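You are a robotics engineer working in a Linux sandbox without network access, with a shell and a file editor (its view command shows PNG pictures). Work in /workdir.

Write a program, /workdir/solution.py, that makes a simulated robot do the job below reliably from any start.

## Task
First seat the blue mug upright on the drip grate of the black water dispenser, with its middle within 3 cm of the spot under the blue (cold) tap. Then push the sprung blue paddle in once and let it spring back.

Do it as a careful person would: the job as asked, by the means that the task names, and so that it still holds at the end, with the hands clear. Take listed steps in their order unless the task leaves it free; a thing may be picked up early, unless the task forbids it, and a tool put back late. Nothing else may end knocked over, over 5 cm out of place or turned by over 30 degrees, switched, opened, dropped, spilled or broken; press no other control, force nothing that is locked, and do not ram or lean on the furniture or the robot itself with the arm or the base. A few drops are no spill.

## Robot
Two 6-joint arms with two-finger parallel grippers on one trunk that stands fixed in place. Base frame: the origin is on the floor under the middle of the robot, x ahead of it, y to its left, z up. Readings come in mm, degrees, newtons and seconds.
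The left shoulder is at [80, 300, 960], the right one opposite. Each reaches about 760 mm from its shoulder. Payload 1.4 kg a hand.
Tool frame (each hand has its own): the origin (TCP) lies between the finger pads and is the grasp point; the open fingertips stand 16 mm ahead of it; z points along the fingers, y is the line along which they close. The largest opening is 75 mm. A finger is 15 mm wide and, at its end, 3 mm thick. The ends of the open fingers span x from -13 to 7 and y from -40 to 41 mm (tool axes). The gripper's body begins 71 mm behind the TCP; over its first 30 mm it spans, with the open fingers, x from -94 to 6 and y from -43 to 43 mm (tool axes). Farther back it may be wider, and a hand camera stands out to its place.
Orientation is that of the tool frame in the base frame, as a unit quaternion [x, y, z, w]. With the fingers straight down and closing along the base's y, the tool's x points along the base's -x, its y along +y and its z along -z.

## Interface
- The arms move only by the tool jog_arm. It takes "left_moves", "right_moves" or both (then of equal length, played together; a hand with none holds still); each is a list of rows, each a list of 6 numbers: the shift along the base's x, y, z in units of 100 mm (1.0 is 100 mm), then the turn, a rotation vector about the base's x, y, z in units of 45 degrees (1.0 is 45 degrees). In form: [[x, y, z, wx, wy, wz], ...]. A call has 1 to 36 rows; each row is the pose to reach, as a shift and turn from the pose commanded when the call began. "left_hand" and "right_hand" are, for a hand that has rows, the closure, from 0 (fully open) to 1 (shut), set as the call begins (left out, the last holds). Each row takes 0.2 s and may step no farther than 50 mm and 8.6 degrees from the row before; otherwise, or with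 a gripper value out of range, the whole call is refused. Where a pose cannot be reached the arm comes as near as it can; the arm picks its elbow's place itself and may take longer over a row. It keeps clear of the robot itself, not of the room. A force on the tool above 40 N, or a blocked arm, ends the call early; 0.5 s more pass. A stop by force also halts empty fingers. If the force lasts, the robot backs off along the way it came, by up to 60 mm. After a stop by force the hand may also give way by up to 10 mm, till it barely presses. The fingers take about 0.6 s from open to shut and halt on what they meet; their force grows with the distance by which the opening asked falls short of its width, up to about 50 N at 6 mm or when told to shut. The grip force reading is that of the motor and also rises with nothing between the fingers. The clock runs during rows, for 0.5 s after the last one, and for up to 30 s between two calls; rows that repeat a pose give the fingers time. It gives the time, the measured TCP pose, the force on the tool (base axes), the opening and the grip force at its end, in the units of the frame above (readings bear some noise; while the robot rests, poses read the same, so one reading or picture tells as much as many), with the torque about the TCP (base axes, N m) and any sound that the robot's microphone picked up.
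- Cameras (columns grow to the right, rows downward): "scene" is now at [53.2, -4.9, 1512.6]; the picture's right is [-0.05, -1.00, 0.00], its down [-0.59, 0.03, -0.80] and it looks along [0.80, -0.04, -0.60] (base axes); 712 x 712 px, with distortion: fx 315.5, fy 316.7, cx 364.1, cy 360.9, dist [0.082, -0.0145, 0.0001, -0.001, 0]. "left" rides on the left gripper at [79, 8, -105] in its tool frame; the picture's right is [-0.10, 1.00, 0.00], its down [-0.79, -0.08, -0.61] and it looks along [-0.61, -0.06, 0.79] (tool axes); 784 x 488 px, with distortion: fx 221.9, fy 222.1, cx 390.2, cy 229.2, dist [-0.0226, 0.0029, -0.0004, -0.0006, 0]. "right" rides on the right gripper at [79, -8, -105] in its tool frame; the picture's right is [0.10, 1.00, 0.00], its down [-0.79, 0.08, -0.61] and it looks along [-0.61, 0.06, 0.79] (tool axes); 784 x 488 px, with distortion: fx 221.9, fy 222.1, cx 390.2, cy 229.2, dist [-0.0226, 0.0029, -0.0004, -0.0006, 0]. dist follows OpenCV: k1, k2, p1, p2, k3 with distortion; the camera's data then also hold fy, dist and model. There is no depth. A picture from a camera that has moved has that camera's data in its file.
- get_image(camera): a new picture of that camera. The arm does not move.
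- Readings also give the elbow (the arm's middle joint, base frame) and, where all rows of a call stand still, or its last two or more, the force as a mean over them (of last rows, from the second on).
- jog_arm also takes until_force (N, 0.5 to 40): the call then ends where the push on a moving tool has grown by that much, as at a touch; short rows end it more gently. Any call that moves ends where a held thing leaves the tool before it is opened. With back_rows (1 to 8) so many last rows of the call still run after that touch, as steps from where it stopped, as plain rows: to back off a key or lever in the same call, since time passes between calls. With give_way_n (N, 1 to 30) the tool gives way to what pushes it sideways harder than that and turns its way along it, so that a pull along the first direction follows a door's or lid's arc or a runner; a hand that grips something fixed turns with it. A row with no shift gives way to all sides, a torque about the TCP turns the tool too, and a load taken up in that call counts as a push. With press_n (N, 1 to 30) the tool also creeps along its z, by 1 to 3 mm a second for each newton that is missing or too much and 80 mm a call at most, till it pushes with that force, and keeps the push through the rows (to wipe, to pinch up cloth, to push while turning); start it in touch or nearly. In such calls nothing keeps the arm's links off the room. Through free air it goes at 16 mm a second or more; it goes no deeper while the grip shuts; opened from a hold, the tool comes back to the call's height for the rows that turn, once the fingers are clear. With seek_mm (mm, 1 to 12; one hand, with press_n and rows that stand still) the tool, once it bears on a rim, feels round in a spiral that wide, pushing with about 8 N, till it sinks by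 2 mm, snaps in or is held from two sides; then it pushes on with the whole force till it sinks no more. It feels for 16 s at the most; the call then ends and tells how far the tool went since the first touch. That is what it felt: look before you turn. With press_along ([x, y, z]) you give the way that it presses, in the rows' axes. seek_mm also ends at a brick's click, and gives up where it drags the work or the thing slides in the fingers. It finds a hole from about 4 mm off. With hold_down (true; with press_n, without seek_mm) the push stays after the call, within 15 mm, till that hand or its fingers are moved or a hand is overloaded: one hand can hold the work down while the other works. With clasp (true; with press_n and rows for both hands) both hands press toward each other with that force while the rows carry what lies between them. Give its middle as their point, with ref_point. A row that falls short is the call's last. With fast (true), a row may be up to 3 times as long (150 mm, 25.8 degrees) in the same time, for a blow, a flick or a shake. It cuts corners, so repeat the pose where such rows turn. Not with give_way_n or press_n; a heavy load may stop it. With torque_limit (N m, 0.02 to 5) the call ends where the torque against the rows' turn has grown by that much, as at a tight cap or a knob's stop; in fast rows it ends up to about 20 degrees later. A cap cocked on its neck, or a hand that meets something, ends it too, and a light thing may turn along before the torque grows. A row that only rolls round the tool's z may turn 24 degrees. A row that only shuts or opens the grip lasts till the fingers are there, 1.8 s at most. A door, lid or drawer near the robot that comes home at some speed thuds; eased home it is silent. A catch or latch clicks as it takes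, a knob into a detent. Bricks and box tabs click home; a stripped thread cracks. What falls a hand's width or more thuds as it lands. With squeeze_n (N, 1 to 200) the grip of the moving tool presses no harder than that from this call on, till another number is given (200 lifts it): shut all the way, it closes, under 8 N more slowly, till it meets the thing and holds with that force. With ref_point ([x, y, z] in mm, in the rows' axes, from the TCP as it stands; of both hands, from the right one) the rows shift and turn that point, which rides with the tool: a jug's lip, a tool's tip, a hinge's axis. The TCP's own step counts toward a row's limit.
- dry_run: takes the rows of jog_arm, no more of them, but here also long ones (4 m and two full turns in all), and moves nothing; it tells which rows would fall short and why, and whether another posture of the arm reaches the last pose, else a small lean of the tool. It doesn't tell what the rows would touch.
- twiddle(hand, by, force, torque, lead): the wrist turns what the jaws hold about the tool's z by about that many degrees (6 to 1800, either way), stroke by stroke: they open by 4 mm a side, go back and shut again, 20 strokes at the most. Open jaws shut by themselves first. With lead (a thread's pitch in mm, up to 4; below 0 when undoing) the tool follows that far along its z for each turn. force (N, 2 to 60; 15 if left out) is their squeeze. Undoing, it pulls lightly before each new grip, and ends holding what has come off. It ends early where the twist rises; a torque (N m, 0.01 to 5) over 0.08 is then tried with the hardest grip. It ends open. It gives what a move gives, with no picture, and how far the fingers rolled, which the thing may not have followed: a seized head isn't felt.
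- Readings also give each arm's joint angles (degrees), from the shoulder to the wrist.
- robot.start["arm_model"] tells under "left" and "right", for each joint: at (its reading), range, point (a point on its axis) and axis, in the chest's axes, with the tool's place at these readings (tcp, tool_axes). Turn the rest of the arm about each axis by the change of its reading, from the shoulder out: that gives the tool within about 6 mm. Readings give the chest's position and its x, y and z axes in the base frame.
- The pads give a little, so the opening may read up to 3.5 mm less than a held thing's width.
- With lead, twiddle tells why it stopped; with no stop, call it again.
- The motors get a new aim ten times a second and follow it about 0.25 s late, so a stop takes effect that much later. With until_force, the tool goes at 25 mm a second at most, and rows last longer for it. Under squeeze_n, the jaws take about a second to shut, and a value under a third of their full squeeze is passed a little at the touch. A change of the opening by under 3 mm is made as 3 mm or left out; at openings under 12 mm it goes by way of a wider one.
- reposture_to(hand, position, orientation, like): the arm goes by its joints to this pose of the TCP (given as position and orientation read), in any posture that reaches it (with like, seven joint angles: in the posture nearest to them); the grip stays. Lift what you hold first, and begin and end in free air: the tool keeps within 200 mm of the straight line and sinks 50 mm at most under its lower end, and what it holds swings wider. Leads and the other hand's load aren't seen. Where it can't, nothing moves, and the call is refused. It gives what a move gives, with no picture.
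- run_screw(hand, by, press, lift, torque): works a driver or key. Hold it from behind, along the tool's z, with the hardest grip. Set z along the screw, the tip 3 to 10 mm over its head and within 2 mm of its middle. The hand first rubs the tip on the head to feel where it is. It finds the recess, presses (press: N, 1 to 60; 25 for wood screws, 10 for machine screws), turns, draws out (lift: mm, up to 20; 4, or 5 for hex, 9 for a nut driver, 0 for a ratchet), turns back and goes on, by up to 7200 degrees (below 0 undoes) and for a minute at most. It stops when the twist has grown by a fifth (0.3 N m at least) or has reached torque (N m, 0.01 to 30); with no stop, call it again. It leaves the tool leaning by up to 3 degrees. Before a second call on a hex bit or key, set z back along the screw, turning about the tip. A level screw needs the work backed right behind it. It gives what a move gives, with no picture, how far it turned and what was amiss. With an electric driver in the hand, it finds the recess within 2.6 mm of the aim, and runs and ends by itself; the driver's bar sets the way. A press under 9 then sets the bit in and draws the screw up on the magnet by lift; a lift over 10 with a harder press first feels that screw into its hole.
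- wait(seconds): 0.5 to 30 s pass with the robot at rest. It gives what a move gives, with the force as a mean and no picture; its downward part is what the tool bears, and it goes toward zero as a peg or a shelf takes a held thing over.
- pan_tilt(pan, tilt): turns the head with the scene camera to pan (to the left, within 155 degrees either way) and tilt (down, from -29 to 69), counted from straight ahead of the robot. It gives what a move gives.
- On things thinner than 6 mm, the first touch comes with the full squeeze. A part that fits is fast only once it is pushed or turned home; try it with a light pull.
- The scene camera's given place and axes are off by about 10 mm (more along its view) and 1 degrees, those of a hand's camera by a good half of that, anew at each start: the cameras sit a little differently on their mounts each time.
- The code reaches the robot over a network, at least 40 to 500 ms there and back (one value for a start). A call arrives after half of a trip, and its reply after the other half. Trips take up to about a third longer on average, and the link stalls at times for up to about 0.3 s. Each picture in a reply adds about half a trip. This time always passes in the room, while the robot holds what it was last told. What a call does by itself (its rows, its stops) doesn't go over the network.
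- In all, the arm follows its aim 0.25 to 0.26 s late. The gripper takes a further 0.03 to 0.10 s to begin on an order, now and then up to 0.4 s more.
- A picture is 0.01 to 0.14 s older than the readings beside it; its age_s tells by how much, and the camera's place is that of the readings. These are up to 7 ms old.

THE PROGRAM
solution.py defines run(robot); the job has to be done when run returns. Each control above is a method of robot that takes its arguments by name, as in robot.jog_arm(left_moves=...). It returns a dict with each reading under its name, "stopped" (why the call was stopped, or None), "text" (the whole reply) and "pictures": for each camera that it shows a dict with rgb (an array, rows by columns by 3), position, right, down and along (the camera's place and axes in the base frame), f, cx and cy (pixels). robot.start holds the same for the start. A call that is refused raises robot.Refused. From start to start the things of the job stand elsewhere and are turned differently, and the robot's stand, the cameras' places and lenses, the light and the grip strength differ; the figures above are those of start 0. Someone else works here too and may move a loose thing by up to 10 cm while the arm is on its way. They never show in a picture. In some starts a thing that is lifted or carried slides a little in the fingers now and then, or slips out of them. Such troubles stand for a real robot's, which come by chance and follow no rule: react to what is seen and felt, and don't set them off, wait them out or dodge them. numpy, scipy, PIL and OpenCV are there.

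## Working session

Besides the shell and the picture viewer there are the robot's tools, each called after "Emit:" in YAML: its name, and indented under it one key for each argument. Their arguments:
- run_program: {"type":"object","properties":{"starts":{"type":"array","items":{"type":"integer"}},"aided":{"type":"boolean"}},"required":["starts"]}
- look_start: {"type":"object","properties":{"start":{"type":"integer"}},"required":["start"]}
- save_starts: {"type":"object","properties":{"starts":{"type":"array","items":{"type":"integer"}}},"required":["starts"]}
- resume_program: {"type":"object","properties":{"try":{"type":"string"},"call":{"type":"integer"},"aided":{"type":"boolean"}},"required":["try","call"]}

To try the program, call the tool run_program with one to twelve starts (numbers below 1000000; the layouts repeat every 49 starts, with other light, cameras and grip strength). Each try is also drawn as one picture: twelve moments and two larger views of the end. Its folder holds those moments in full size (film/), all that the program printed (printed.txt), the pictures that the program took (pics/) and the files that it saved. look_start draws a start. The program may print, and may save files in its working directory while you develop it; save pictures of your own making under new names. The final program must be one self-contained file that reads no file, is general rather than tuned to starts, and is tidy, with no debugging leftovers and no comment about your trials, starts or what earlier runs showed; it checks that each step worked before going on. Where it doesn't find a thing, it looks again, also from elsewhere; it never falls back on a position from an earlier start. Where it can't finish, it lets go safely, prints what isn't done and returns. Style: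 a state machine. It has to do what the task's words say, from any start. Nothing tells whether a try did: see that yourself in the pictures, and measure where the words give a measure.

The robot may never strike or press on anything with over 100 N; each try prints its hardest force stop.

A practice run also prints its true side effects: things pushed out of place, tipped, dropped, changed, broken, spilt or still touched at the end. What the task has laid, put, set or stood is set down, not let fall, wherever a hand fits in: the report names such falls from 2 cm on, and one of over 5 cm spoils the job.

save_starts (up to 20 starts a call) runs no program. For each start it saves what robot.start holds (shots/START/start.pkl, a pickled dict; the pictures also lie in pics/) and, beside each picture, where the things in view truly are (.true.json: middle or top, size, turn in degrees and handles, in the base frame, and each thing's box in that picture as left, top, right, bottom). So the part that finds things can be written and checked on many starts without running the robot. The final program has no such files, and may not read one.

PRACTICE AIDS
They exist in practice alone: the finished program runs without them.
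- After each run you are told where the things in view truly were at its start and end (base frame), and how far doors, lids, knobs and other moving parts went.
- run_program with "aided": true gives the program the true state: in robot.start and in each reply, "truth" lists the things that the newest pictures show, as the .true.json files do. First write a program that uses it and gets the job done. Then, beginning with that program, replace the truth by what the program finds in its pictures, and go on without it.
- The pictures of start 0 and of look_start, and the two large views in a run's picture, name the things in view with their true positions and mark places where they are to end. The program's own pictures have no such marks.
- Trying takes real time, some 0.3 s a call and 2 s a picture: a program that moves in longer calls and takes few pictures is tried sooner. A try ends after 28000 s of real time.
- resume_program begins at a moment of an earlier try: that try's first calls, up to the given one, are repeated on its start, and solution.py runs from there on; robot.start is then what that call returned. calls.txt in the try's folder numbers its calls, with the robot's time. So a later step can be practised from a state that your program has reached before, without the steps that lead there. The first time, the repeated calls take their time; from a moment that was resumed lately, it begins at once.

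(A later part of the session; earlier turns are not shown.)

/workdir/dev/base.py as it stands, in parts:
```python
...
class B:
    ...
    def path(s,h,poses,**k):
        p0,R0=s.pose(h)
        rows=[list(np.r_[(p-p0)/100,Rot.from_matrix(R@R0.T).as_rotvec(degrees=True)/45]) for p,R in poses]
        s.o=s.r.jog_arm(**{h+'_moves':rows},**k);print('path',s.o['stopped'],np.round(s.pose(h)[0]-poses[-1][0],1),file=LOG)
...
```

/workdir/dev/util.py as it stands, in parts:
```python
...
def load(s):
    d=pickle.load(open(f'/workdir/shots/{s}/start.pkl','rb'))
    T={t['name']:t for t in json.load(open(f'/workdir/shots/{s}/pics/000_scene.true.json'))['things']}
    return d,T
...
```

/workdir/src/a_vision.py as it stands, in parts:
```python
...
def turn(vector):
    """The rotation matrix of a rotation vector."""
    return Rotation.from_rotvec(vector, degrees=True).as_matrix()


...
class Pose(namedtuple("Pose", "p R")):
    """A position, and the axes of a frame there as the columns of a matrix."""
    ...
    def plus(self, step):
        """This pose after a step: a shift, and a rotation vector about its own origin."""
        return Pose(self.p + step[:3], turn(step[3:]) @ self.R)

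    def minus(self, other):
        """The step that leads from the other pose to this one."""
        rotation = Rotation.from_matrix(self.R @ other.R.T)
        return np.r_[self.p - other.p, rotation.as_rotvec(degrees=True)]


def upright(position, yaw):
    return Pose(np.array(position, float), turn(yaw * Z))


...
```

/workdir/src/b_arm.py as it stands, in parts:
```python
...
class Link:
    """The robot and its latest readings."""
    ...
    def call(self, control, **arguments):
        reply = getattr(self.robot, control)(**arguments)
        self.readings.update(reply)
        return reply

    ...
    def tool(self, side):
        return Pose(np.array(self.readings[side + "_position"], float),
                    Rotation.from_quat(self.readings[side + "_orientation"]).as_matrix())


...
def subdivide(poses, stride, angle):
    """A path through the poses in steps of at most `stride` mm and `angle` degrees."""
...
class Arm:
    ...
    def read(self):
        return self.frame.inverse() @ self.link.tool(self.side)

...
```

```bash
cd /workdir && grep -v "fit \|miss" runs/023_start150/log.txt | cut -c1-260 | head -70; echo; grep -B6 -A8 '!!' runs/023_start175/log.txt | grep -v "fit "| cut -c1-260
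```

```text
[0.0] STATE survey None  
[4.2]    mv l 14 [-382.7  440.8  115.5] y29 p40 reach70 clr200 cmd [-1.9 -3.3 -2.7] F [1.5 0.5 1.9] w 74.9 
[7.7]    mv r 14 [-402.5 -450.2  114.6] y-32 p40 reach69 clr213 cmd [-0.6  1.6 -1.8] F [ 1.  -0.5  2.5] w 74.9 
[7.7] STATE search right  
[7.7] STATE decide right  
[12.2]    mv r 14 [-250.3  -60.4  112.3] y30 p22 reach147 clr137 cmd [-1.4  3.   4.5] F [-2.7 -1.8 -0.7] w 74.9 
[12.2]  locate right [-38.    2.6  22.1   0.9  -3.5   1.7] True
[12.2] STATE turn_mug right (np.float64(-89.58917927394981), 0.12, 56, (35, 5), 30) 
[14.8]    mv r 8 [-141.9  -53.3   46.1] y55 p30 reach53 clr52 cmd [ 4.3  2.4 -1.6] F [-10.4  -1.9  -1.9] w 0.0 
[14.8]  see True [-135.6   66.6  -40. ] a-91 lean0.0 e [-38.1   2.9  17.9   0.8  -4.3   1.6] 
[17.6]    mv r 7 [-115.8  -11.1   15.5] y54 p30 reach32 clr21 cmd [-1.   1.1 -5.9] F [-9.9 -4.2 -2.4] w 0.0 
[17.6]  see True [-132.6   67.3  -40. ] a-91 lean0.0 e [-29.3   0.   14.9   0.9  -3.6   1.7] 
[24.6]    mv r 30 [-211.8   85.9    4.1] y-5 p31 reach27 clr32 cmd [ 0.2 -1.1 10.5] F [6.4 8.7 1.7] w 0.0 
[26.4]    mv r 6 [-264.8   89.5   59.8] y-4 p30 reach31 clr97 cmd [-1.1 -1.9  9.9] F [ 0.4 -0.9 -2.6] w 0.0 
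[27.9]    mv r 3 [-267.    87.1   67. ] y-4 p30 reach31 clr104 cmd [1.  0.4 2.7] F [-0.4 -2.4 -1.5] w 74.9 
[27.9]  see True [-141.3  101.6  -40. ] a171 lean0.0 e [-34.8   8.2   8.1   2.2  -1.7   1.6] 
[27.9] STATE decide right  
[27.9] STATE grasp right  
[29.3]    mv r 2 [-252.4  122.3   45.4] y-9 p22 reach17 clr79 cmd [ 1.8 -0.3 -6.4] F [-4.2 -7.2 -0.7] w 74.9 
[29.3]  see True [-140.4  101.8  -40. ] a170 lean0.0 e [-32.5   9.5   4.8   1.9  -1.    1.2] 
[31.6]    mv r 7 [-197.9  110.1    7.3] y-10 p17 reach29 clr37 cmd [ 0.8  1.3 -2.8] F [-5.2 -7.5 -0.6] w 74.9 
[31.6]  see True [-141.3  102.4  -40. ] a169 lean0.0 e [-38.2   7.1  10.5   1.6  -1.8   1.2] 
[33.1]    mv r 2 [-193.1  111.8   14.2] y-11 p17 reach20 clr44 cmd [ 1.   0.1 -7.4] F [ -9.2 -12.1  -1.6] w 74.9 
[33.1]  see True [-139.9  102.4  -40. ] a170 lean0.0 e [-34.5   6.6   8.7   1.5  -1.8   1.5] 
[35.2]    mv r 3 [-189.1  112.    11.2] y-10 p17 reach20 clr41 cmd [ 0.7 -0.7 -6.3] F [-0.4  0.8  3. ] w 12.2 
[35.2] STATE lift right  
[37.0]    mv r 6 [-189.7  112.6   16.6] y-10 p17 reach16 clr46 cmd [ 4.6 -0.8 33.3] F [ 6.   9.3 -1.6] w 12.2 
[37.8]    mv r 1 [-190.4  110.6   39. ] y-10 p17 reach15 clr69 cmd [ 5.3  0.2 35.7] F [ 7.5  9.7 -1.8] w 12.2 
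[37.8]  hold True [-136.1  100.5  -13.2] a170 lean0.9 inhand [-1.9  0.1  1.4 -0.7  1.3 -0.1] e [-31.8   5.2   8.7   1.3   0.3   2.1] 
[38.9]    mv r 1 [-186.9  109.7   21.6] y-10 p17 reach17 clr52 cmd [ 1.8  2.5 39.7] F [10.2 14.4 -1.7] w 12.2 
[39.7]    mv r 1 [-189.5  112.8   19.8] y-10 p17 reach17 clr50 cmd [ 2.5  0.9 37.7] F [ 5.   7.9 -0.8] w 12.2 
[39.7]  hold True [-135.3  102.   -29.8] a170 lean3.5 inhand [-1.9  0.1  1.5 -0.8  1.1  0.5] e [-32.6   4.5   7.3   1.3  -2.4   1.5] 
[39.7] STATE carry right [2. 9. 0.] a-165 lean0.0 
[41.0]   !! None ['right hand out of reach, approached as far as the arm can: row 1 (row 1: the arm is stretched; short by 5.0 mm and 2.0 degrees)']
[41.0] STATE recover right  
[41.0]  hold True [-134.4  103.    -6. ] a170 lean2.6 inhand [-1.7  0.2  1.1 -0.7  0.9 -1.2] e [-30.2   3.6   6.5   1.7  -0.5   3.1] 
[42.3]    mv r 1 [-192.1  108.9   17. ] y-9 p19 reach19 clr47 cmd [-3.7  1.5 27.8] F [ 6.   8.1 -2.8] w 12.2 
[43.5]    mv r 2 [-193.   110.9   12. ] y-10 p18 reach19 clr42 cmd [-2.   1.6  1.6] F [ -8.7 -13.3  -4.1] w 12.2 
[44.2]    mv r 1 [-190.1  109.7   11.7] y-10 p18 reach19 clr41 cmd [-3.   1.2  0.3] F [ 6.3 10.6  2. ] w 12.2 
[46.0]   !! None ['right hand out of reach, approached as far as the arm can: row 1 (row 1: the arm is stretched; short by 0.0 mm and 3.0 degrees)']
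[46.0] STATE recover right  
[46.0] STATE look_again right  
[47.8]    mv r 5 [-247.4  122.    15.2] y-10 p19 reach33 clr49 cmd [-4.  -1.  -2.3] F [-1.9 -7.8 -3.5] w 36.4 
[48.8]   !! None ["right hand out of reach, approached as far as the arm can: row 2 (row 2: the arm can't take that pose from this posture; short by 8.0 mm and 1.0 degrees)"]
[48.8] STATE recover right  
[48.8] STATE search right  
[53.5]    mv r 20 [-401.6 -447.3   95.3] y-32 p41 reach82 clr199 cmd [ 4.2 -3.7 20.6] F [-2.9  0.7 -6. ] w 74.9 
[53.5] STATE decide right  
[53.5] STATE grasp right  
[58.6]    mv r 21 [-248.8  129.5   35.5] y-6 p24 reach16 clr68 cmd [ 1.1 -4.  16.8] F [-3.1 -4.1 -1.1] w 74.9 
[58.6]  see True [-139.2  101.8  -40. ] a168 lean0.0 e [-31.    9.9   6.5   1.7  -1.    1. ] 
[61.0]    mv r 7 [-197.1  115.    16.6] y-12 p17 reach17 clr46 cmd [ 4.4 -0.3  8.8] F [-7.1 -7.8 -0.2] w 74.9 
[61.0]  see True [-139.6  102.1  -40. ] a167 lean0.0 e [-35.9   6.9   8.7   1.5  -1.6   1.2] 
[62.4]    mv r 2 [-190.5  111.2    9.3] y-13 p17 reach13 clr39 cmd [ 3.2  0.2 10.7] F [-4.2 -5.8 -0.8] w 74.9 
[63.1]    mv r 1 [-190.5  112.9   11.7] y-13 p17 reach11 clr42 cmd [ 1.  -0.8 11.9] F [-2.8 -3.3  1.1] w 74.9 
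[63.1]  see True [-138.8  102.3  -40. ] a168 lean0.0 e [-26.3   7.2   5.6   1.7  -1.4   1.2] 
[64.5]    mv r 2 [-192.6  113.6  -10.7] y-12 p18 reach18 clr18 cmd [ 3.  -2.6 28.3] F [ 8.2 12.   2. ] w 74.9 
[65.7]    mv r 3 [-190.6  111.9    4.4] y-12 p17 reach18 clr34 cmd [ 4.1 -4.1 27.1] F [5.2 8.4 1.1] w 74.9 
[66.5]    mv r 1 [-190.1  112.7    4.8] y-12 p18 reach19 clr34 cmd [ 3.3 -1.9 28.6] F [ 2.7  5.1 -0.1] w 74.9 
[68.4]    mv r 3 [-191.3  112.4   14.3] y-12 p17 reach18 clr44 cmd [ 4.5 -1.5 19.1] F [-2.5 -1.9 -0.4] w 12.9 
[68.4] STATE lift right  
[70.2]    mv r 6 [-191.9  112.9   20.5] y-12 p18 reach12 clr50 cmd [ 7.2 -2.9 34.2] F [-1.1  0.5  0. ] w 12.9 
[71.0]    mv r 1 [-191.1  111.7   26.7] y-12 p18 reach12 clr57 cmd [ 6.1 -2.6 55.1] F [ 0.3  1.1 -4.7] w 12.9 
[71.0]  hold True [-134.7  101.1  -32.7] a169 lean0.2 inhand [-8.5 -1.7 -3.4 -1.1  1.4 -0.1] e [-28.3   7.6   2.9   1.4  -1.1   1.5] 
[71.0] STATE carry right [4. 0. 0.] a-170 lean0.0 
[72.2]   !! None ['right hand out of reach, approached as far as the arm can: row 1 (row 1: the arm is stretched; short by 7.0 mm and 1.0 degrees)']
[72.2] STATE recover right  
[72.2]  hold True [-131.2  101.   -22. ] a169 lean1.8 inhand [-7.8 -1.7 -3.6 -1.2  0.6 -0.9] e [-28.4   7.8   5.    1.3  -3.4   2.3] 
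[73.5]    mv r 1 [-202.7  110.6   19.6] y-11 p17 reach26 clr50 cmd [ 0.5 -0.4 13.2] F [ 8.1 11.5 -0.9] w 12.9 
[74.5]    mv r 2 [-201.   113.4   20.4] y-11 p16 reach26 clr51 cmd [ 3.5  0.5 -5.2] F [ -6.5 -10.3  -4.3] w 12.9 

[34.6]  see True [-119.3   54.5  -40. ] a-121 lean0.0 e [-8.7 -0.4 32.6  1.7 -3.9  4.2] 
[34.6] STATE decide right  
[34.6] STATE turn_mug right (np.float64(-58.699679893580765), 0.12, 56, (35, 20), 14) 
[36.7]   !! None ["right hand out of reach, approached as far as the arm can: row 2 (row 2: the arm can't take that pose from this posture; short by 27.0 mm and 2.0 degrees)"]
[36.7] STATE recover right  
[36.7] STATE look_again right  
[38.3]    mv r 5 [-306.1   80.    75.6] y-16 p31 reach38 clr132 cmd [-2.4 -0.5 15.2] F [5.  5.9 0.7] w 0.0 
[38.3]       miss [-0.8  0.4 10.   0.9 -1.1 -0.3]
[39.3]    mv r 2 [-336.2   87.   120.2] y-15 p25 reach34 clr181 cmd [-0.2  0.7 -0.8] F [ 0.3 -1.5 -0.6] w 75.0 
[39.3]       miss [ 1.2  1.3 -9.6 -1.6  0.3 -0.4]
--
[90.7]    mv r 1 [-67.8   1.2 188.9] y-1 p-8 reach53 clr-9 cmd [ 6.3 -1.  -2.5] F [-11.4  -4.8  -2.6] w 0.0 
[90.7]  paddle 3.0 tip [6.4 1.  4.2] F [-11.4  -4.8  -2.6] e [-21.1   3.7  46.5   0.7  -3.3   0.2] 
[92.8]    mv r 1 [-62.2   1.2 188.9] y-2 p-8 reach46 clr-15 cmd [ 9.5 -1.  -2.5] F [-15.4  -5.4  -2.2] w 0.0 
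[92.8]  paddle 6.5 tip [12.5  1.   4.3] F [-15.4  -5.4  -2.2] e [-21.7   3.9  46.6   0.7  -3.3   0.2] 
[94.4]   !! None ['heard: thud']
[94.4]    mv r 1 [-58.7   1.6 189.7] y-2 p-8 reach42 clr-18 cmd [10.5 -1.3 -3.1] F [-19.4  -6.5  -3.5] w 0.0 
[94.4]  paddle 8.8 tip [16.3  1.   4.4] F [-19.4  -6.5  -3.5] e [-21.8   3.9  46.2   0.7  -3.2   0.1] 
[94.4] STATE release right  
[95.5]    mv r 1 [-63.6   1.8 189.6] y-4 p-7 reach43 clr-13 cmd [ 4.7 -0.1 -0.3] F [-6.2 -0.7 -0.4] w 0.0 
[97.1]    mv r 5 [-89.2   3.7 185.5] y0 p-8 reach70 clr12 cmd [-2.  -1.1  9.9] F [8.7 4.6 1.5] w 0.0 
[97.1]       miss [ 2.  -3.7 -0.8  0.1 -0.3 -0.1]
```

View /workdir/runs/023_start150/film.png

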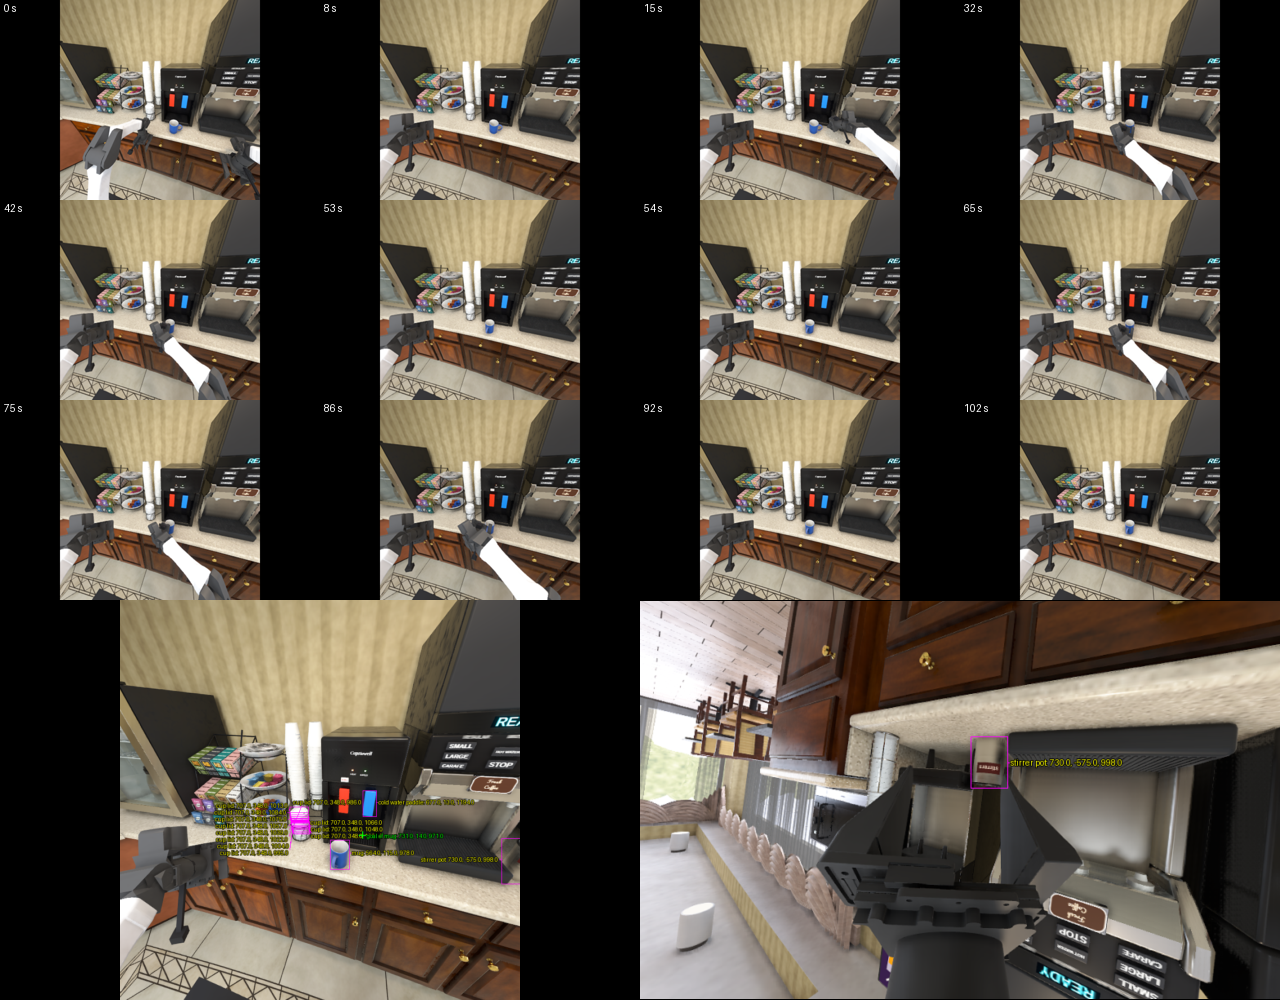

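```bash
cd /workdir && grep -v "fit \|miss" runs/023_start150/log.txt | cut -c1-260 | sed -n '71,130p'; python3 - <<'EOF'
import pickle,numpy as np
np.set_printoptions(precision=1,suppress=True,linewidth=200)
m,M=pickle.load(open('/workdir/runs/023_start150/moves.pkl','rb'))
print(m['right']['range'])
for s,a,c,t,h,tt in M: print(tt,s[0],np.array(a),c[0],t[0],h)
EOF
```

```text
[75.5]    mv r 1 [-202.9  114.4   19.7] y-11 p16 reach25 clr50 cmd [ 1.9 -1.   0.7] F [-5.4 -8.3 -5.4] w 12.9 
[76.8]    mv r 3 [-200.2  114.4   27. ] y-12 p14 reach27 clr57 cmd [-0.8 -1.1 -6.6] F [ 2.   3.2 -1.8] w 35.7 
[76.8] STATE look_again right  
[78.5]    mv r 5 [-255.2  125.1   62.1] y-13 p10 reach18 clr98 cmd [ -3.1  -2.1 -14.2] F [ 0.9 -1.6 -2.5] w 35.7 
[79.6]   !! None ["right hand out of reach, approached as far as the arm can: row 3 (row 3: the arm can't take that pose from this posture; short by 16.0 mm and 7.0 degrees)"]
[79.6] STATE recover right  
[79.6] STATE search right  
[80.5]   !! None ["right hand out of reach, approached as far as the arm can: row 1 (row 1: the arm can't take that pose from this posture; short by 2.0 mm and 5.0 degrees)"]
[80.5] STATE recover right  
[80.5] STATE search right  
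[81.3]   !! None ["right hand out of reach, approached as far as the arm can: row 1 (row 1: the arm can't take that pose from this posture; short by 8.0 mm and 3.0 degrees)"]
[81.3] STATE recover right  
[81.3] STATE search right  
[82.2]   !! None ["right hand out of reach, approached as far as the arm can: row 1 (row 1: the arm can't take that pose from this posture; short by 9.0 mm and 3.0 degrees)"]
[82.2] STATE recover right  
[82.2] STATE search right  
[83.0]   !! None ["right hand out of reach, approached as far as the arm can: row 1 (row 1: the arm can't take that pose from this posture; short by 5.0 mm and 3.0 degrees)"]
[83.0] STATE recover right  
[83.0] STATE search right  
[83.9]   !! None ["right hand out of reach, approached as far as the arm can: row 1 (row 1: the arm can't take that pose from this posture; short by 6.0 mm and 3.0 degrees)"]
[83.9] STATE recover right  
[83.9] STATE search right  
[84.7]   !! None ["right hand out of reach, approached as far as the arm can: row 1 (row 1: the arm can't take that pose from this posture; short by 6.0 mm and 3.0 degrees)"]
[84.7] STATE recover right  
[84.7] STATE search right  
[85.5]   !! None ["right hand out of reach, approached as far as the arm can: row 1 (row 1: the arm can't take that pose from this posture; short by 5.0 mm and 2.0 degrees)"]
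[85.5] STATE recover right  
[85.5] STATE search right  
[86.4]   !! None ["right hand out of reach, approached as far as the arm can: row 1 (row 1: the arm can't take that pose from this posture; short by 4.0 mm and 2.0 degrees)"]
[86.4] STATE recover right  
[86.4] STATE search right  
[87.2]   !! None ["right hand out of reach, approached as far as the arm can: row 1 (row 1: the arm can't take that pose from this posture; short by 4.0 mm and 2.0 degrees)"]
[87.2] STATE recover right  
[87.2] STATE search right  
[91.7]    mv r 19 [-399.7 -451.9  105.1] y-31 p42 reach77 clr204 cmd [ 5.3 -1.6  7.8] F [-2.5  1.3 -2.7] w 74.9 
[91.7] STATE decide right  
[91.7] STATE grasp right  
[96.3]   !! None ["right hand out of reach, approached as far as the arm can: row 18 (row 18: the arm can't take that pose from this posture; short by 10.0 mm and 1.0 degrees)"]
[97.7]    mv r 4 [-309.1  118.9   92.4] y2 p25 reach43 clr147 cmd [-1.4 -4.  20.8] F [ 2.1  3.  -0.5] w 74.9 
[102.2]    mv r 19 [-400.5 -452.1  106.5] y-32 p40 reach81 clr206 cmd [ 5.  -1.3 13.1] F [-2.3  0.4 -1.8] w 74.9 
[102.2] END [-144.6  101.3  -40. ] a170 lean0.0  cpu 9
[[-148.0, 173.0], [-88.0, 118.0], [0.0, 0.0], [2.0, 175.0], [-88.0, 88.0], [2.0, 178.0], [-118.0, 118.0]]
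4.2 l [-30.6 -28.2   0.  111.7  46.2  89.8  -0.1] [ 307.2  443.1 1089.9] [ 309.   446.5 1092.6] False
7.7 r [-30.1 -28.6   0.  112.1  46.3  90.3  -0.1] [ 307.2 -443.1 1089.9] [ 307.8 -444.7 1091.7] False
12.2 r [ 32.6  -3.2   0.  107.7   7.6  91.    0.6] [ 450.4  -48.9 1093.9] [ 451.8  -51.8 1089.4] False
14.8 r [ 18.6  40.3   0.   60.4  28.3  59.8 -19.5] [602.3 -41.7 999.5] [ 598.1  -44.2 1001.1] False
17.6 r [ 22.   52.9   0.   44.2  30.9  62.4 -16.6] [622.4  -0.8 968.8] [623.4  -1.8 974.7] False
24.6 r [ 50.   57.2   0.   35.1  48.5 133.7  37.9] [516.9  94.7 976.7] [516.6  95.8 966.2] False
26.4 r [ 54.8  48.1   0.   38.8  56.4 136.5  43.1] [ 462.4   96.4 1031.8] [ 463.5   98.3 1021.9] False
27.9 r [ 54.9  47.3   0.   38.8  57.1 136.9  43.6] [ 462.4   96.4 1031.8] [ 461.4   95.9 1029.1] False
29.3 r [ 57.2  60.    0.   23.8  55.6 147.9  43.2] [ 482.7  123.  1007.9] [ 480.9  123.3 1014.3] False
31.6 r [ 53.1  56.3   0.   45.4  24.6 149.   29.5] [534.1 112.2 976.7] [533.3 110.9 979.5] False
33.1 r [ 52.4  61.7   0.   34.4  30.8 148.2  30.3] [544.8 115.3 973.3] [543.8 115.2 980.7] False
35.2 r [ 52.4  61.9   0.   34.1  30.7 148.1  30.2] [544.8 115.3 973.3] [544.  116.  979.6] False
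37.0 r [ 52.5  64.1   0.   28.2  35.2 148.   29.8] [ 548.   115.8 1018.3] [543.4 116.5 985. ] True
37.8 r [ 52.4  62.6   0.   26.7  36.7 148.   30.4] [ 548.1  114.8 1043.1] [ 542.8  114.5 1007.4] True
38.9 r [ 52.6  60.3   0.   36.2  28.  149.4  28.9] [ 545.4  117.5 1029.7] [543.6 115.  990. ] True
39.7 r [ 53.   60.2   0.   36.9  27.4 149.6  28.9] [ 543.4  119.  1025.9] [540.9 118.1 988.2] True
42.3 r [ 53.   62.7   0.   30.   36.1 148.8  31.5] [ 533.1  117.1 1015.3] [536.8 115.7 987.5] True
43.5 r [ 53.3  63.2   0.   30.6  35.1 149.6  31.9] [533.7 119.2 984.1] [535.8 117.7 982.5] True
44.2 r [ 53.   63.1   0.   30.9  34.2 149.5  31.8] [535.8 117.7 982.5] [538.8 116.6 982.2] True
47.8 r [ 58.5  54.9   0.   44.   36.8 153.4  39.7] [477.2 126.6 983.4] [481.2 127.7 985.7] False
53.5 r [-23.1 -23.    0.  114.5  39.8  99.3   4. ] [ 343.2 -448.4 1086.4] [ 339.  -444.7 1065.8] False
58.6 r [ 57.8  64.    0.   17.8  56.8 146.9  41.5] [ 480.9  131.1 1022.8] [ 479.7  135.1 1006. ] False
61.0 r [ 53.6  60.8   0.   34.7  33.  150.8  33.2] [537.  115.2 996. ] [532.6 115.4 987.2] False
62.4 r [ 52.5  67.    0.   23.9  38.5 149.9  33.5] [547.3 115.  988.3] [544.1 114.8 977.6] False
63.1 r [ 52.6  70.1   0.   17.2  42.1 149.9  33.5] [545.  115.8 991.9] [544.  116.5 980. ] False
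64.5 r [ 53.5  63.2   0.   34.3  33.9 149.9  33.1] [535.4 114.1 989. ] [532.3 116.7 960.7] False
65.7 r [ 53.3  62.2   0.   33.7  33.8 150.3  33.1] [ 538.6  111.  1002.9] [534.4 115.  975.8] False
66.5 r [ 53.3  62.    0.   34.   33.4 149.9  32.9] [ 538.2  114.1 1004.8] [534.9 115.9 976.2] False
68.4 r [ 53.3  61.5   0.   33.1  34.3 149.9  32.6] [ 538.2  114.1 1004.8] [533.7 115.5 985.7] False
70.2 r [ 53.5  66.9   0.   20.5  42.9 150.5  33.1] [ 540.4  113.2 1026.1] [533.1 116.  991.9] True
71.0 r [ 53.2  66.6   0.   19.5  43.9 149.6  33.1] [ 540.1  112.4 1053.2] [533.9 114.8 998.1] True
73.5 r [ 53.9  62.1   0.   28.9  41.2 150.   34.5] [ 525.   112.5 1004.9] [524.5 112.9 991.7] True
74.5 r [ 54.   62.5   0.   28.6  40.1 150.4  34.7] [529.6 116.2 987.3] [526.1 115.7 992.5] True
75.5 r [ 54.1  62.5   0.   28.7  40.3 150.4  34.8] [526.1 115.7 992.5] [524.2 116.7 991.8] True
76.8 r [ 54.2  61.1   0.   31.2  36.7 151.8  34.5] [526.1 115.7 992.5] [526.9 116.8 999.1] False
78.5 r [ 60.2  52.7   0.   40.6  39.2 159.6  43.3] [ 468.6  124.1 1020. ] [ 471.7  126.3 1034.2] False
91.7 r [-25.4 -18.9   0.  107.5  45.7  97.1   1.8] [ 344.7 -455.1 1085. ] [ 339.3 -453.6 1077.2] False
97.7 r [ 61.   39.9   0.   46.7  51.2 139.9  37.6] [ 416.6  115.  1085.3] [ 417.9  119.  1064.5] False
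102.2 r [-25.2 -20.5   0.  109.3  43.8  97.7   2.1] [ 343.5 -455.  1091.7] [ 338.5 -453.8 1078.6] False
```

```bash
cd /workdir && cat > dev/ik1.py <<'EOF'
import pickle,sys,numpy as np
sys.path.insert(0,'/workdir')
exec(open('/workdir/src/a_vision.py').read()+open('/workdir/src/b_arm.py').read())
np.set_printoptions(precision=1,suppress=True,linewidth=200)
m,M=pickle.load(open(f'/workdir/runs/{sys.argv[1]}/moves.pkl','rb'))
def fk(mod,q):
    link=upright((0,0,960),0)
    for p,a,c in zip(np.array(mod['point']),np.array(mod['axis']),q-mod['at']):
        link=link@Pose(p,turn(c*a))@upright(-p,0)
    return link@Pose(np.array(mod['tcp']),Rotation.from_matrix(np.array(mod['tool_axes']).T).as_matrix())
for s,a,c,t,h,tt in M:
    a=np.array(a);c=Pose(*c);t=Pose(*t);off=t.minus(fk(m[s],a))
    r=least_squares(lambda q:np.r_[c.minus(fk(m[s],q).plus(off))*[1,1,1,3,3,3],(q-a)*1e-3,q[2]*100],a)
    print(tt,s[0],a,'dq',r.x-a,'res',r.fun[:6],'lead',c.minus(t),'off',off,h)
EOF
python3 dev/ik1.py 023_start150 | cut -c1-250; sed -n 1,200p runs/023_start150/calls.txt | cut -c1-260 | sed -n '20,36p'
```

```text
4.2 l [-30.6 -28.2   0.  111.7  46.2  89.8  -0.1] dq [ 0.4 -0.3 -0.   0.4  0.5 -0.1 -0.2] res [-0. -0. -0.  0.  0. -0.] lead [-1.8 -3.4 -2.7 -0.3  0.6 -0.5] off [ 0.3 -0.  -0.1  0.   0.1 -0. ] False
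7.7 r [-30.1 -28.6   0.  112.1  46.3  90.3  -0.1] dq [-0.   0.   0.   0.1  0.4 -0.4 -0.1] res [-0. -0.  0.  0.  0.  0.] lead [-0.6  1.6 -1.8  0.4  0.4  0.4] off [ 0.2 -0.2  0.2  0.1  0.   0.1] False
12.2 r [ 32.6  -3.2   0.  107.7   7.6  91.    0.6] dq [ 0.4 -0.2  0.  -0.3 -0.1 -0.  -0.3] res [-0.  0.  0. -0. -0.  0.] lead [-1.4  2.9  4.5  0.1 -0.6  0.5] off [-0.   0.4  0.3  0.   0.   0. ] False
14.8 r [ 18.6  40.3   0.   60.4  28.3  59.8 -19.5] dq [ 0.   0.7  0.  -0.3 -1.2 -0.3 -0. ] res [ 0.  0. -0.  0. -0. -0.] lead [ 4.2  2.5 -1.6  0.4 -0.7  0.3] off [ 0.2 -0.2  0.3  0.  -0.1  0. ] False
17.6 r [ 22.   52.9   0.   44.2  30.9  62.4 -16.6] dq [ 0.1  0.3 -0.   0.4 -0.2 -0.   0.4] res [-0. -0. -0.  0. -0. -0.] lead [-1.   1.  -5.9  0.   0.8 -0.1] off [ 0.2 -0.5 -0.6 -0.1 -0.  -0.1] False
24.6 r [ 50.   57.2   0.   35.1  48.5 133.7  37.9] dq [-0.1 -2.4  0.   2.8 -2.  -0.2 -0.3] res [-0. -0. -0.  0. -0.  0.] lead [ 0.3 -1.1 10.5  1.1 -0.9  0.1] off [-0.  -0.2  0.1 -0.   0.1  0.1] False
26.4 r [ 54.8  48.1   0.   38.8  56.4 136.5  43.1] dq [ 0.1 -0.9  0.  -0.2  0.4  0.4  0.4] res [-0. -0.  0. -0.  0. -0.] lead [-1.1 -1.9  9.9  0.7 -0.7 -0.4] off [ 0.3  0.   0.4  0.  -0.1 -0. ] False
27.9 r [ 54.9  47.3   0.   38.8  57.1 136.9  43.6] dq [-0.  -0.1  0.  -0.1 -0.4  0.2 -0.2] res [ 0. -0. -0.  0. -0.  0.] lead [ 1.   0.5  2.7  0.2 -0.5  0. ] off [ 0.2  0.   0.7  0.2  0.  -0. ] False
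29.3 r [ 57.2  60.    0.   23.8  55.6 147.9  43.2] dq [-0.1  1.9  0.  -2.5  1.2  0.1 -0.4] res [ 0.  0.  0. -0.  0. -0.] lead [ 1.8 -0.3 -6.4 -1.   0.3 -0.1] off [-0.2  0.3 -0.1 -0.   0.   0.1] False
31.6 r [ 53.1  56.3   0.   45.4  24.6 149.   29.5] dq [-0.   0.6 -0.  -0.7  0.4 -0.3 -0. ] res [ 0.  0.  0. -0.  0. -0.] lead [ 0.8  1.3 -2.8 -0.1  0.3  0.2] off [ 0.4 -0.3  0.4 -0.  -0.1 -0. ] False
33.1 r [ 52.4  61.7   0.   34.4  30.8 148.2  30.3] dq [-0.1  0.8 -0.  -0.2  0.2 -0.3  0.4] res [ 0.  0.  0. -0.  0. -0.] lead [ 1.   0.1 -7.4 -0.1  0.5 -0. ] off [ 0.4 -0.2  0.8  0.1 -0.1 -0. ] False
35.2 r [ 52.4  61.9   0.   34.1  30.7 148.1  30.2] dq [-0.1  0.6  0.  -0.2  0.3 -0.1  0.5] res [ 0.  0.  0. -0.  0. -0.] lead [ 0.8 -0.7 -6.3 -0.1  0.5 -0.2] off [ 0.1 -0.2 -0.2  0.   0.   0. ] False
37.0 r [ 52.5  64.1   0.   28.2  35.2 148.   29.8] dq [-0.2 -1.3  0.  -2.3 -1.1  1.2  0.1] res [ 0.  0.  0. -0.  0. -0.] lead [ 4.6 -0.7 33.3  3.5 -3.5 -1.2] off [ 0.4 -0.5 -0.  -0.   0.  -0. ] True
37.8 r [ 52.4  62.6   0.   26.7  36.7 148.   30.4] dq [-0.1 -0.9 -0.  -3.1 -1.9  1.4 -0.1] res [ 0.  0.  0. -0.  0. -0.] lead [ 5.3  0.3 35.7  4.1 -4.2 -1.3] off [ 0.4 -0.2  0.1  0.1  0.  -0. ] True
38.9 r [ 52.6  60.3   0.   36.2  28.  149.4  28.9] dq [ 0.4 -1.5 -0.  -2.5 -2.1  2.3 -0.2] res [ 0.  0.  0. -0. -0. -0.] lead [ 1.8  2.5 39.7  4.  -4.6 -1.5] off [-0.3 -0.1 -0.6 -0.   0.1  0.1] True
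39.7 r [ 53.   60.2   0.   36.9  27.4 149.6  28.9] dq [ 0.2 -1.4 -0.  -2.5 -1.5  2.3  0.4] res [ 0.  0.  0. -0.  0. -0.] lead [ 2.5  0.9 37.7  4.1 -4.3 -1.8] off [-0.2  0.1 -0.4 -0.1  0.1  0. ] True
42.3 r [ 53.   62.7   0.   30.   36.1 148.8  31.5] dq [ 0.6 -3.   0.   1.3 -1.6  1.2 -0.1] res [-0. -0. -0.  0. -0.  0.] lead [-3.7  1.4 27.8  2.2 -2.5 -0.4] off [ 0.3 -0.1  0.1  0.1  0.1  0. ] True
43.5 r [ 53.3  63.2   0.   30.6  35.1 149.6  31.9] dq [ 0.2  0.4 -0.  -1.4  1.4 -0.2  0.4] res [ 0.  0.  0. -0.  0. -0.] lead [-2.1  1.5  1.6  0.1  0.3  0.2] off [ 0.1 -0.2  0.9  0.1 -0.  -0. ] True
44.2 r [ 53.   63.1   0.   30.9  34.2 149.5  31.8] dq [ 0.3 -0.   0.  -0.2  0.8  0.   0.2] res [ 0.  0.  0. -0.  0. -0.] lead [-3.   1.1  0.3 -0.3  0.3  0.2] off [-0.  -0.4 -0.2 -0.1  0.1 -0. ] True
47.8 r [ 58.5  54.9   0.   44.   36.8 153.4  39.7] dq [ 0.4 -2.1 -0.   5.  -3.6  0.7  0.5] res [-0. -0. -0.  0. -0.  0.] lead [-4.  -1.1 -2.3  0.8 -0.9 -0.3] off [-0.2  0.5  0.5  0.1 -0.   0.1] False
53.5 r [-23.1 -23.    0.  114.5  39.8  99.3   4. ] dq [-1.2  0.6 -0.  -4.1  1.6 -1.6  0.4] res [ 0. -0.  0.  0.  0.  0.] lead [ 4.2 -3.7 20.6  0.4 -2.3 -0.2] off [-0.2  0.2 -0.3  0.   0.1  0. ] False
58.6 r [ 57.8  64.    0.   17.8  56.8 146.9  41.5] dq [-0.1 -4.7 -0.   6.7 -4.2  1.1  0.1] res [-0. -0. -0.  0. -0.  0.] lead [ 1.2 -4.  16.8  1.5 -1.9 -0.9] off [ 0.   0.1 -0.2  0.1 -0.   0. ] False
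61.0 r [ 53.6  60.8   0.   34.7  33.  150.8  33.2] dq [-0.4 -1.1  0.   1.1 -2.4 -0.2 -0.5] res [-0. -0. -0.  0. -0.  0.] lead [ 4.4 -0.2  8.8  1.5 -1.2 -0. ] off [ 0.2 -0.5  0.8  0.1 -0.1 -0.1] False
62.4 r [ 52.5  67.    0.   23.9  38.5 149.9  33.5] dq [-0.2  1.8  0.  -5.3  2.   0.  -0.5] res [ 0.  0.  0. -0.  0. -0.] lead [ 3.2  0.2 10.7  0.8 -0.8 -0.1] off [0.  0.2 0.  0.1 0.1 0. ] False
63.1 r [ 52.6  70.1   0.   17.2  42.1 149.9  33.5] dq [ 0.1 -1.1 -0.   0.5 -1.3  1.  -0.4] res [-0. -0. -0.  0. -0.  0.] lead [ 1.  -0.7 11.9  0.6 -1.5 -0.6] off [-0.1  0.1  0.4 -0.  -0.   0. ] False
64.5 r [ 53.5  63.2   0.   34.3  33.9 149.9  33.1] dq [-0.2 -3.2  0.   1.9 -2.9  0.9 -1.3] res [-0. -0. -0.  0. -0.  0.] lead [ 3.1 -2.6 28.3  1.9 -2.7 -0.5] off [ 0.1  0.1 -0.2  0.   0.1 -0.1] False
65.7 r [ 53.3  62.2   0.   33.7  33.8 150.3  33.1] dq [-0.4 -2.8  0.   1.2 -2.3  0.5 -1.2] res [-0. -0. -0.  0. -0.  0.] lead [ 4.2 -4.  27.1  1.8 -2.4 -0.5] off [-0.2  0.  -0.1 -0.   0.  -0. ] False
66.5 r [ 53.3  62.    0.   34.   33.4 149.9  32.9] dq [-0.3 -2.8 -0.   0.6 -1.8 -0.1 -1. ] res [-0. -0. -0.  0. -0.  0.] lead [ 3.3 -1.8 28.6  2.3 -2.1  0. ] off [ 0.3 -0.2 -0.1 -0.1  0.  -0. ] False
68.4 r [ 53.3  61.5   0.   33.1  34.3 149.9  32.6] dq [-0.4 -2.3 -0.   1.6 -2.9 -0.2 -0.9] res [-0. -0. -0.  0. -0.  0.] lead [ 4.5 -1.4 19.1  2.1 -1.8  0. ] off [-0.4  0.2  0.3  0.  -0.  -0.1] False
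70.2 r [ 53.5  66.9   0.   20.5  42.9 150.5  33.1] dq [-0.5 -2.5  0.   0.1 -3.5  1.1 -0.7] res [-0. -0. -0.  0. -0.  0.] lead [ 7.3 -2.8 34.2  3.6 -3.9 -1.2] off [-0.1 -0.1 -0.1 -0.1 -0.   0. ] True
71.0 r [ 53.2  66.6   0.   19.5  43.9 149.6  33.1] dq [-0.2 -1.3 -0.  -5.7 -1.6  2.  -0.7] res [ 0.1  0.1  0.1 -0.   0.2 -0.1] lead [ 6.2 -2.4 55.1  5.5 -5.9 -1.7] off [-0.2  0.1  0.1 -0.  -0.   0.2] True
73.5 r [ 53.9  62.1   0.   28.9  41.2 150.   34.5] dq [-0.1 -1.9 -0.   1.3 -1.1 -0.5 -0.3] res [-0. -0. -0.  0. -0.  0.] lead [ 0.5 -0.4 13.2  1.4 -0.7  0.3] off [ 0.3 -0.4 -0.5 -0.1  0.1 -0. ] True
74.5 r [ 54.   62.5   0.   28.6  40.1 150.4  34.7] dq [-0.3  1.6  0.  -2.1  0.7 -0.5 -0.1] res [ 0.  0.  0. -0.  0. -0.] lead [ 3.5  0.5 -5.2  0.   0.4  0.1] off [ 0.4 -0.4 -0.1 -0.  -0.1 -0. ] True
75.5 r [ 54.1  62.5   0.   28.7  40.3 150.4  34.8] dq [-0.2 -0.7  0.   1.6 -1.6  0.  -0.5] res [-0. -0. -0.  0. -0.  0.] lead [ 1.9 -1.   0.7  0.1 -0.3 -0. ] off [-0.4  0.2  0.2  0.   0.1 -0.1] True
76.8 r [ 54.2  61.1   0.   31.2  36.7 151.8  34.5] dq [-0.2  0.8 -0.  -1.3  2.3 -1.5 -0.1] res [ 0.  0.  0. -0.  0. -0.] lead [-0.8 -1.1 -6.6 -1.   1.9  0.9] off [ 0.1 -0.1 -0.5 -0.   0.  -0.1] False
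78.5 r [ 60.2  52.7   0.   40.6  39.2 159.6  43.3] dq [-0.2  0.5 -0.  -0.   3.4 -2.3  0.9] res [-0.  0.  0. -0.  0. -0.] lead [ -3.1  -2.2 -14.2  -1.8   3.1   1.2] off [-0.  -0.1  0.4 -0.  -0.1  0.1] False
91.7 r [-25.4 -18.9   0.  107.5  45.7  97.1   1.8] dq [-0.2  1.2 -0.  -2.4  0.7 -0.7  0.5] res [ 0. -0.  0.  0.  0. -0.] lead [ 5.4 -1.5  7.8  0.5 -0.8 -0.1] off [-0.1  0.2  0.1 -0.  -0.   0.1] False
97.7 r [ 61.   39.9   0.   46.7  51.2 139.9  37.6] dq [ 0.  -1.2  0.  -2.   1.5  0.5  0.7] res [ 0.  0.  0. -0.  0. -0.] lead [-1.3 -4.  20.8  1.9 -1.1 -0.6] off [-0.  -0.1  0.5  0.1 -0.1  0.1] False
102.2 r [-25.2 -20.5   0.  109.3  43.8  97.7   2.1] dq [-0.4  1.1 -0.  -3.3  1.4 -0.9  0.3] res [ 0. -0.  0.  0.  0.  0.] lead [ 5.  -1.2 13.1  0.4 -1.2  0.1] off [ 0.1 -0.   0.4 -0.1 -0.  -0. ] False
20 33.1 s get_image
21 35.2 s jog_arm
22 37.0 s jog_arm
23 37.8 s jog_arm
24 37.9 s get_image
25 38.9 s jog_arm
26 39.7 s jog_arm
27 39.8 s get_image
28 41.0 s jog_arm
29 41.1 s get_image
30 42.3 s jog_arm
31 43.5 s jog_arm
32 44.2 s jog_arm
33 46.0 s jog_arm
34 47.8 s jog_arm
35 48.8 s jog_arm
36 53.5 s jog_arm
```

```bash
cd /workdir && cat > solution.py <<'EOF'
import numpy as np
np.set_printoptions(precision=1,suppress=True,linewidth=200)
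def show(r):
    x=[l for l in r['text'].split('\n') if not l.startswith(('t:','left_','right_','chest','head','stops so')) and 'allow a turn' not in l]
    print('   ',r.get('right_position'),r.get('right_joint angles'),x)
def run(robot):
    def row(*a): return [a[0]/100,a[1]/100,a[2]/100,a[3]/45,a[4]/45,a[5]/45]
    for a in [(0,0,0,0,0,0),(0,0,6,0,0,0),(4,0,0,0,0,0),(10,0,0,0,0,0),(20,0,0,0,0,0),(30,0,0,0,0,0),(45,0,0,0,0,0),(0,0,0,0,-3,0),(0,0,0,3,0,0),(0,0,0,-3,0,0),(0,0,0,0,0,-3),(0,0,6,0,-6,0)]:
        print(a,robot.dry_run(right_moves=[row(*a)])['text'][:200].replace('\n',' | '))
    print('zero');show(robot.jog_arm(right_moves=[[0]*6]))
    print('far');show(robot.jog_arm(right_moves=[row(0,0,10,0,0,0),row(20,20,10,0,0,0),row(30,30,10,0,0,0),row(0,0,20,0,0,0)]))
    print('zero');show(robot.jog_arm(right_moves=[[0]*6]))
    print('zero');show(robot.jog_arm(right_moves=[[0]*6]))
    print('back');show(robot.jog_arm(right_moves=[row(-10,-20,0,0,0,0)]))
EOF
```

```text
(no output)
```

Emit:
resume_program:
  try: "023_start150"
  call: 27

```text
start 150: the program ran to its end; ended at 45 s after 17 calls; force stops 0; side effects: staff mug is still touched; picture: runs/024_start150/film.png
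truly, at the start (base frame, mm): mug middle [595.0, 60.0, 978.0], turned -89.0 degrees; cold water drip grate top [731.0, 14.0, 971.0], turned -89.0 degrees; cold water paddle middle [677.0, 13.0, 1194.0], turned to -0.0 degrees (shut 0.0, open 9.0); cup lid middle [707.0, 348.0, 942.0], turned 99.0 degrees; cup lid middle [707.0, 348.0, 950.0], turned 23.0 degrees; cup lid middle [707.0, 348.0, 959.0], turned 135.0 degrees; cup lid middle [707.0, 348.0, 968.0], turned 82.0 degrees; cup lid middle [707.0, 348.0, 977.0], turned 168.0 degrees; cup lid middle [707.0, 348.0, 986.0], turned -159.0 degrees; cup lid middle [707.0, 348.0, 995.0], turned -58.0 degrees; cup lid middle [707.0, 348.0, 1004.0], turned -158.0 degrees; cup lid middle [707.0, 348.0, 1013.0], turned -132.0 degrees; cup lid middle [707.0, 348.0, 1022.0], turned 129.0 degrees; cup lid middle [707.0, 348.0, 1031.0], turned -129.0 degrees; cup lid middle [707.0, 348.0, 1039.0], turned 100.0 degrees; cup lid middle [707.0, 348.0, 1048.0], turned 172.0 degrees
truly, at the end (base frame, mm): mug middle [561.0, 99.0, 989.0], turned 170.0 degrees; cold water drip grate top [731.0, 14.0, 971.0], turned -89.0 degrees; cold water paddle middle [677.0, 13.0, 1194.0], turned to -0.0 degrees (shut 0.0, open 9.0); hot water paddle middle [675.0, 117.0, 1194.0], turned to -0.0 degrees (shut 0.0, open 9.0); cup lid middle [707.0, 348.0, 995.0], turned -58.0 degrees; cup lid middle [707.0, 348.0, 986.0], turned -159.0 degrees; cup lid middle [707.0, 348.0, 1004.0], turned -158.0 degrees; cup lid middle [707.0, 348.0, 977.0], turned 168.0 degrees; cup lid middle [707.0, 348.0, 1013.0], turned -132.0 degrees; cup lid middle [707.0, 348.0, 968.0], turned 82.0 degrees; cup lid middle [707.0, 348.0, 1022.0], turned 129.0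 degrees; cup lid middle [707.0, 348.0, 959.0], turned 135.0 degrees; cup lid middle [707.0, 348.0, 1031.0], turned -129.0 degrees; cup lid middle [707.0, 348.0, 950.0], turned 23.0 degrees; cup lid middle [707.0, 348.0, 1039.0], turned 100.0 degrees; cup lid middle [707.0, 348.0, 942.0], turned 99.0 degrees
truly, parts that move: cold water paddle turns from 0 (shut) to 9 (open) degrees: -0 at the start, -0 to -0 on the way, -0 at the end; coffee drawer slides from 0 (shut) to 360 (open) mm: 0 at the start, 0 to 0 on the way, 0 at the end; hot water paddle turns from 0 (shut) to 9 (open) degrees: -0 at the start, -0 to -0 on the way, -0 at the end; hot water safety key slides from 0 (shut) to 3 (open) mm: -0 at the start, -0 to -0 on the way, -0 at the end; carafe regular key slides from 0 (shut) to 3 (open) mm: -0 at the start, -0 to -0 on the way, -0 at the end; large regular key slides from 0 (shut) to 3 (open) mm: -0 at the start, -0 to -0 on the way, -0 at the end; cup drawer slides from 0 (shut) to 360 (open) mm: 0 at the start, 0 to 0 on the way, 0 at the end
(0, 0, 0, 0, 0, 0) every row is in reach
(0, 0, 6, 0, 0, 0) every row is in reach
(4, 0, 0, 0, 0, 0) every row is in reach
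(10, 0, 0, 0, 0, 0) every row is in reach
(20, 0, 0, 0, 0, 0) every row is in reach
(30, 0, 0, 0, 0, 0) right hand would fall short: row 1 (row 1: the arm is stretched; short by 11.0 mm and 0.0 degrees; no clear posture reaches the last pose from here; it does with the tool turned by [0.0, -11.0, 10.0] 
(45, 0, 0, 0, 0, 0) right hand would fall short: row 1 (row 1: the arm is stretched; short by 24.0 mm and 0.0 degrees; no clear posture reaches the last pose from here; it does with the tool turned by [6.0, -3.0, 29.0] d
(0, 0, 0, 0, -3, 0) every row is in reach
(0, 0, 0, 3, 0, 0) every row is in reach
(0, 0, 0, -3, 0, 0) every row is in reach
(0, 0, 0, 0, 0, -3) every row is in reach
(0, 0, 6, 0, -6, 0) every row is in reach
zero
    [540.7, 117.9, 988.1] [53.0, 60.2, 0.0, 36.9, 27.4, 149.6, 28.9] []
far
    [541.6, 124.0, 1023.9] [53.4, 64.0, 0.0, 23.1, 34.4, 150.4, 28.8] ['right hand out of reach, approached as far as the arm can: row 2 (row 2: the arm is stretched; short by 24.0 mm and 0.0 degrees)']
zero
    [541.6, 124.0, 1024.0] [53.4, 64.0, 0.0, 23.1, 34.4, 150.4, 28.8] []
zero
    [541.6, 124.0, 1024.0] [53.4, 64.0, 0.0, 23.1, 34.4, 150.4, 28.8] []
back
    [533.5, 101.5, 994.6] [52.6, 52.8, 0.0, 49.5, 22.0, 149.4, 28.6] []
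```

```bash
cd /workdir && cat src/a_vision.py src/b_arm.py > solution.py && cat >> solution.py <<'EOF'
np.set_printoptions(precision=1,suppress=True,linewidth=200)
def run(robot):
    L=Link(robot);S={'c':Pose(np.zeros(3),np.eye(3))}
    def go(*steps,base=None):
        # steps are given relative to the first command
        base=base or S['c'];ps=[Pose(np.zeros(3),np.eye(3)).plus(np.array(s,float)) for s in steps]
        ps=subdivide([base]+ps,45,8)[1:]
        r=L.call('jog_arm',right_moves=[list(p.minus(base)/np.repeat((100,45),3)) for p in ps]);S['c']=ps[-1]
        x=[l for l in r['text'].split('\n') if not l.startswith(('t:','left_','right_','chest','head','stops so')) and 'allow a turn' not in l]
        if x: print('   ',r['t'],x,r['stopped'])
        return L.tool('right')
    P0=L.tool('right');C0=P0.plus(np.array([2.5,.9,37.7,4.1,-4.3,-1.8]))
    Q=[(-10,-30,30,0,0,4),(-30,-90,30,0,0,16),(-30,-120,60,0,0,24),(-20,-100,30,0,0,20)]
    R0=go(*Q);print('lead at Q',Pose(C0.p,C0.R).plus(np.array(Q[-1],float)).minus(R0))
    print('repeat',go(*Q).minus(R0))
    for rows in ([(0,0,10,0,0,0),(20,20,10,0,0,0),(30,30,10,0,0,0),(0,0,40,0,0,5)],
                 [(0,0,10,0,0,0)]+[(k,k,10,0,0,0) for k in range(3,40,3)],
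                 [(0,0,10,0,0,0),(0,0,10,0,0,-7),(0,0,10,0,0,-14),(0,0,10,0,0,-21)]):
        m=go((-10,-30,20,0,0,4),(0,0,10,0,0,0));print('before',L.readings['t'],m.minus(C0),L.readings['right_joint angles'])
        m=go(*rows);rel=m.minus(C0);print('measured',rel,L.readings['right_joint angles'])
        R1=go(*Q,base=Pose(np.zeros(3),np.eye(3)).plus(rel));d=R1.minus(R0)
        print('base-measured',d,'base',rel+d)
        S['c']=S['c'].plus(d);print('resync',go(*Q).minus(R0))
EOF
```

```text
(no output)
```

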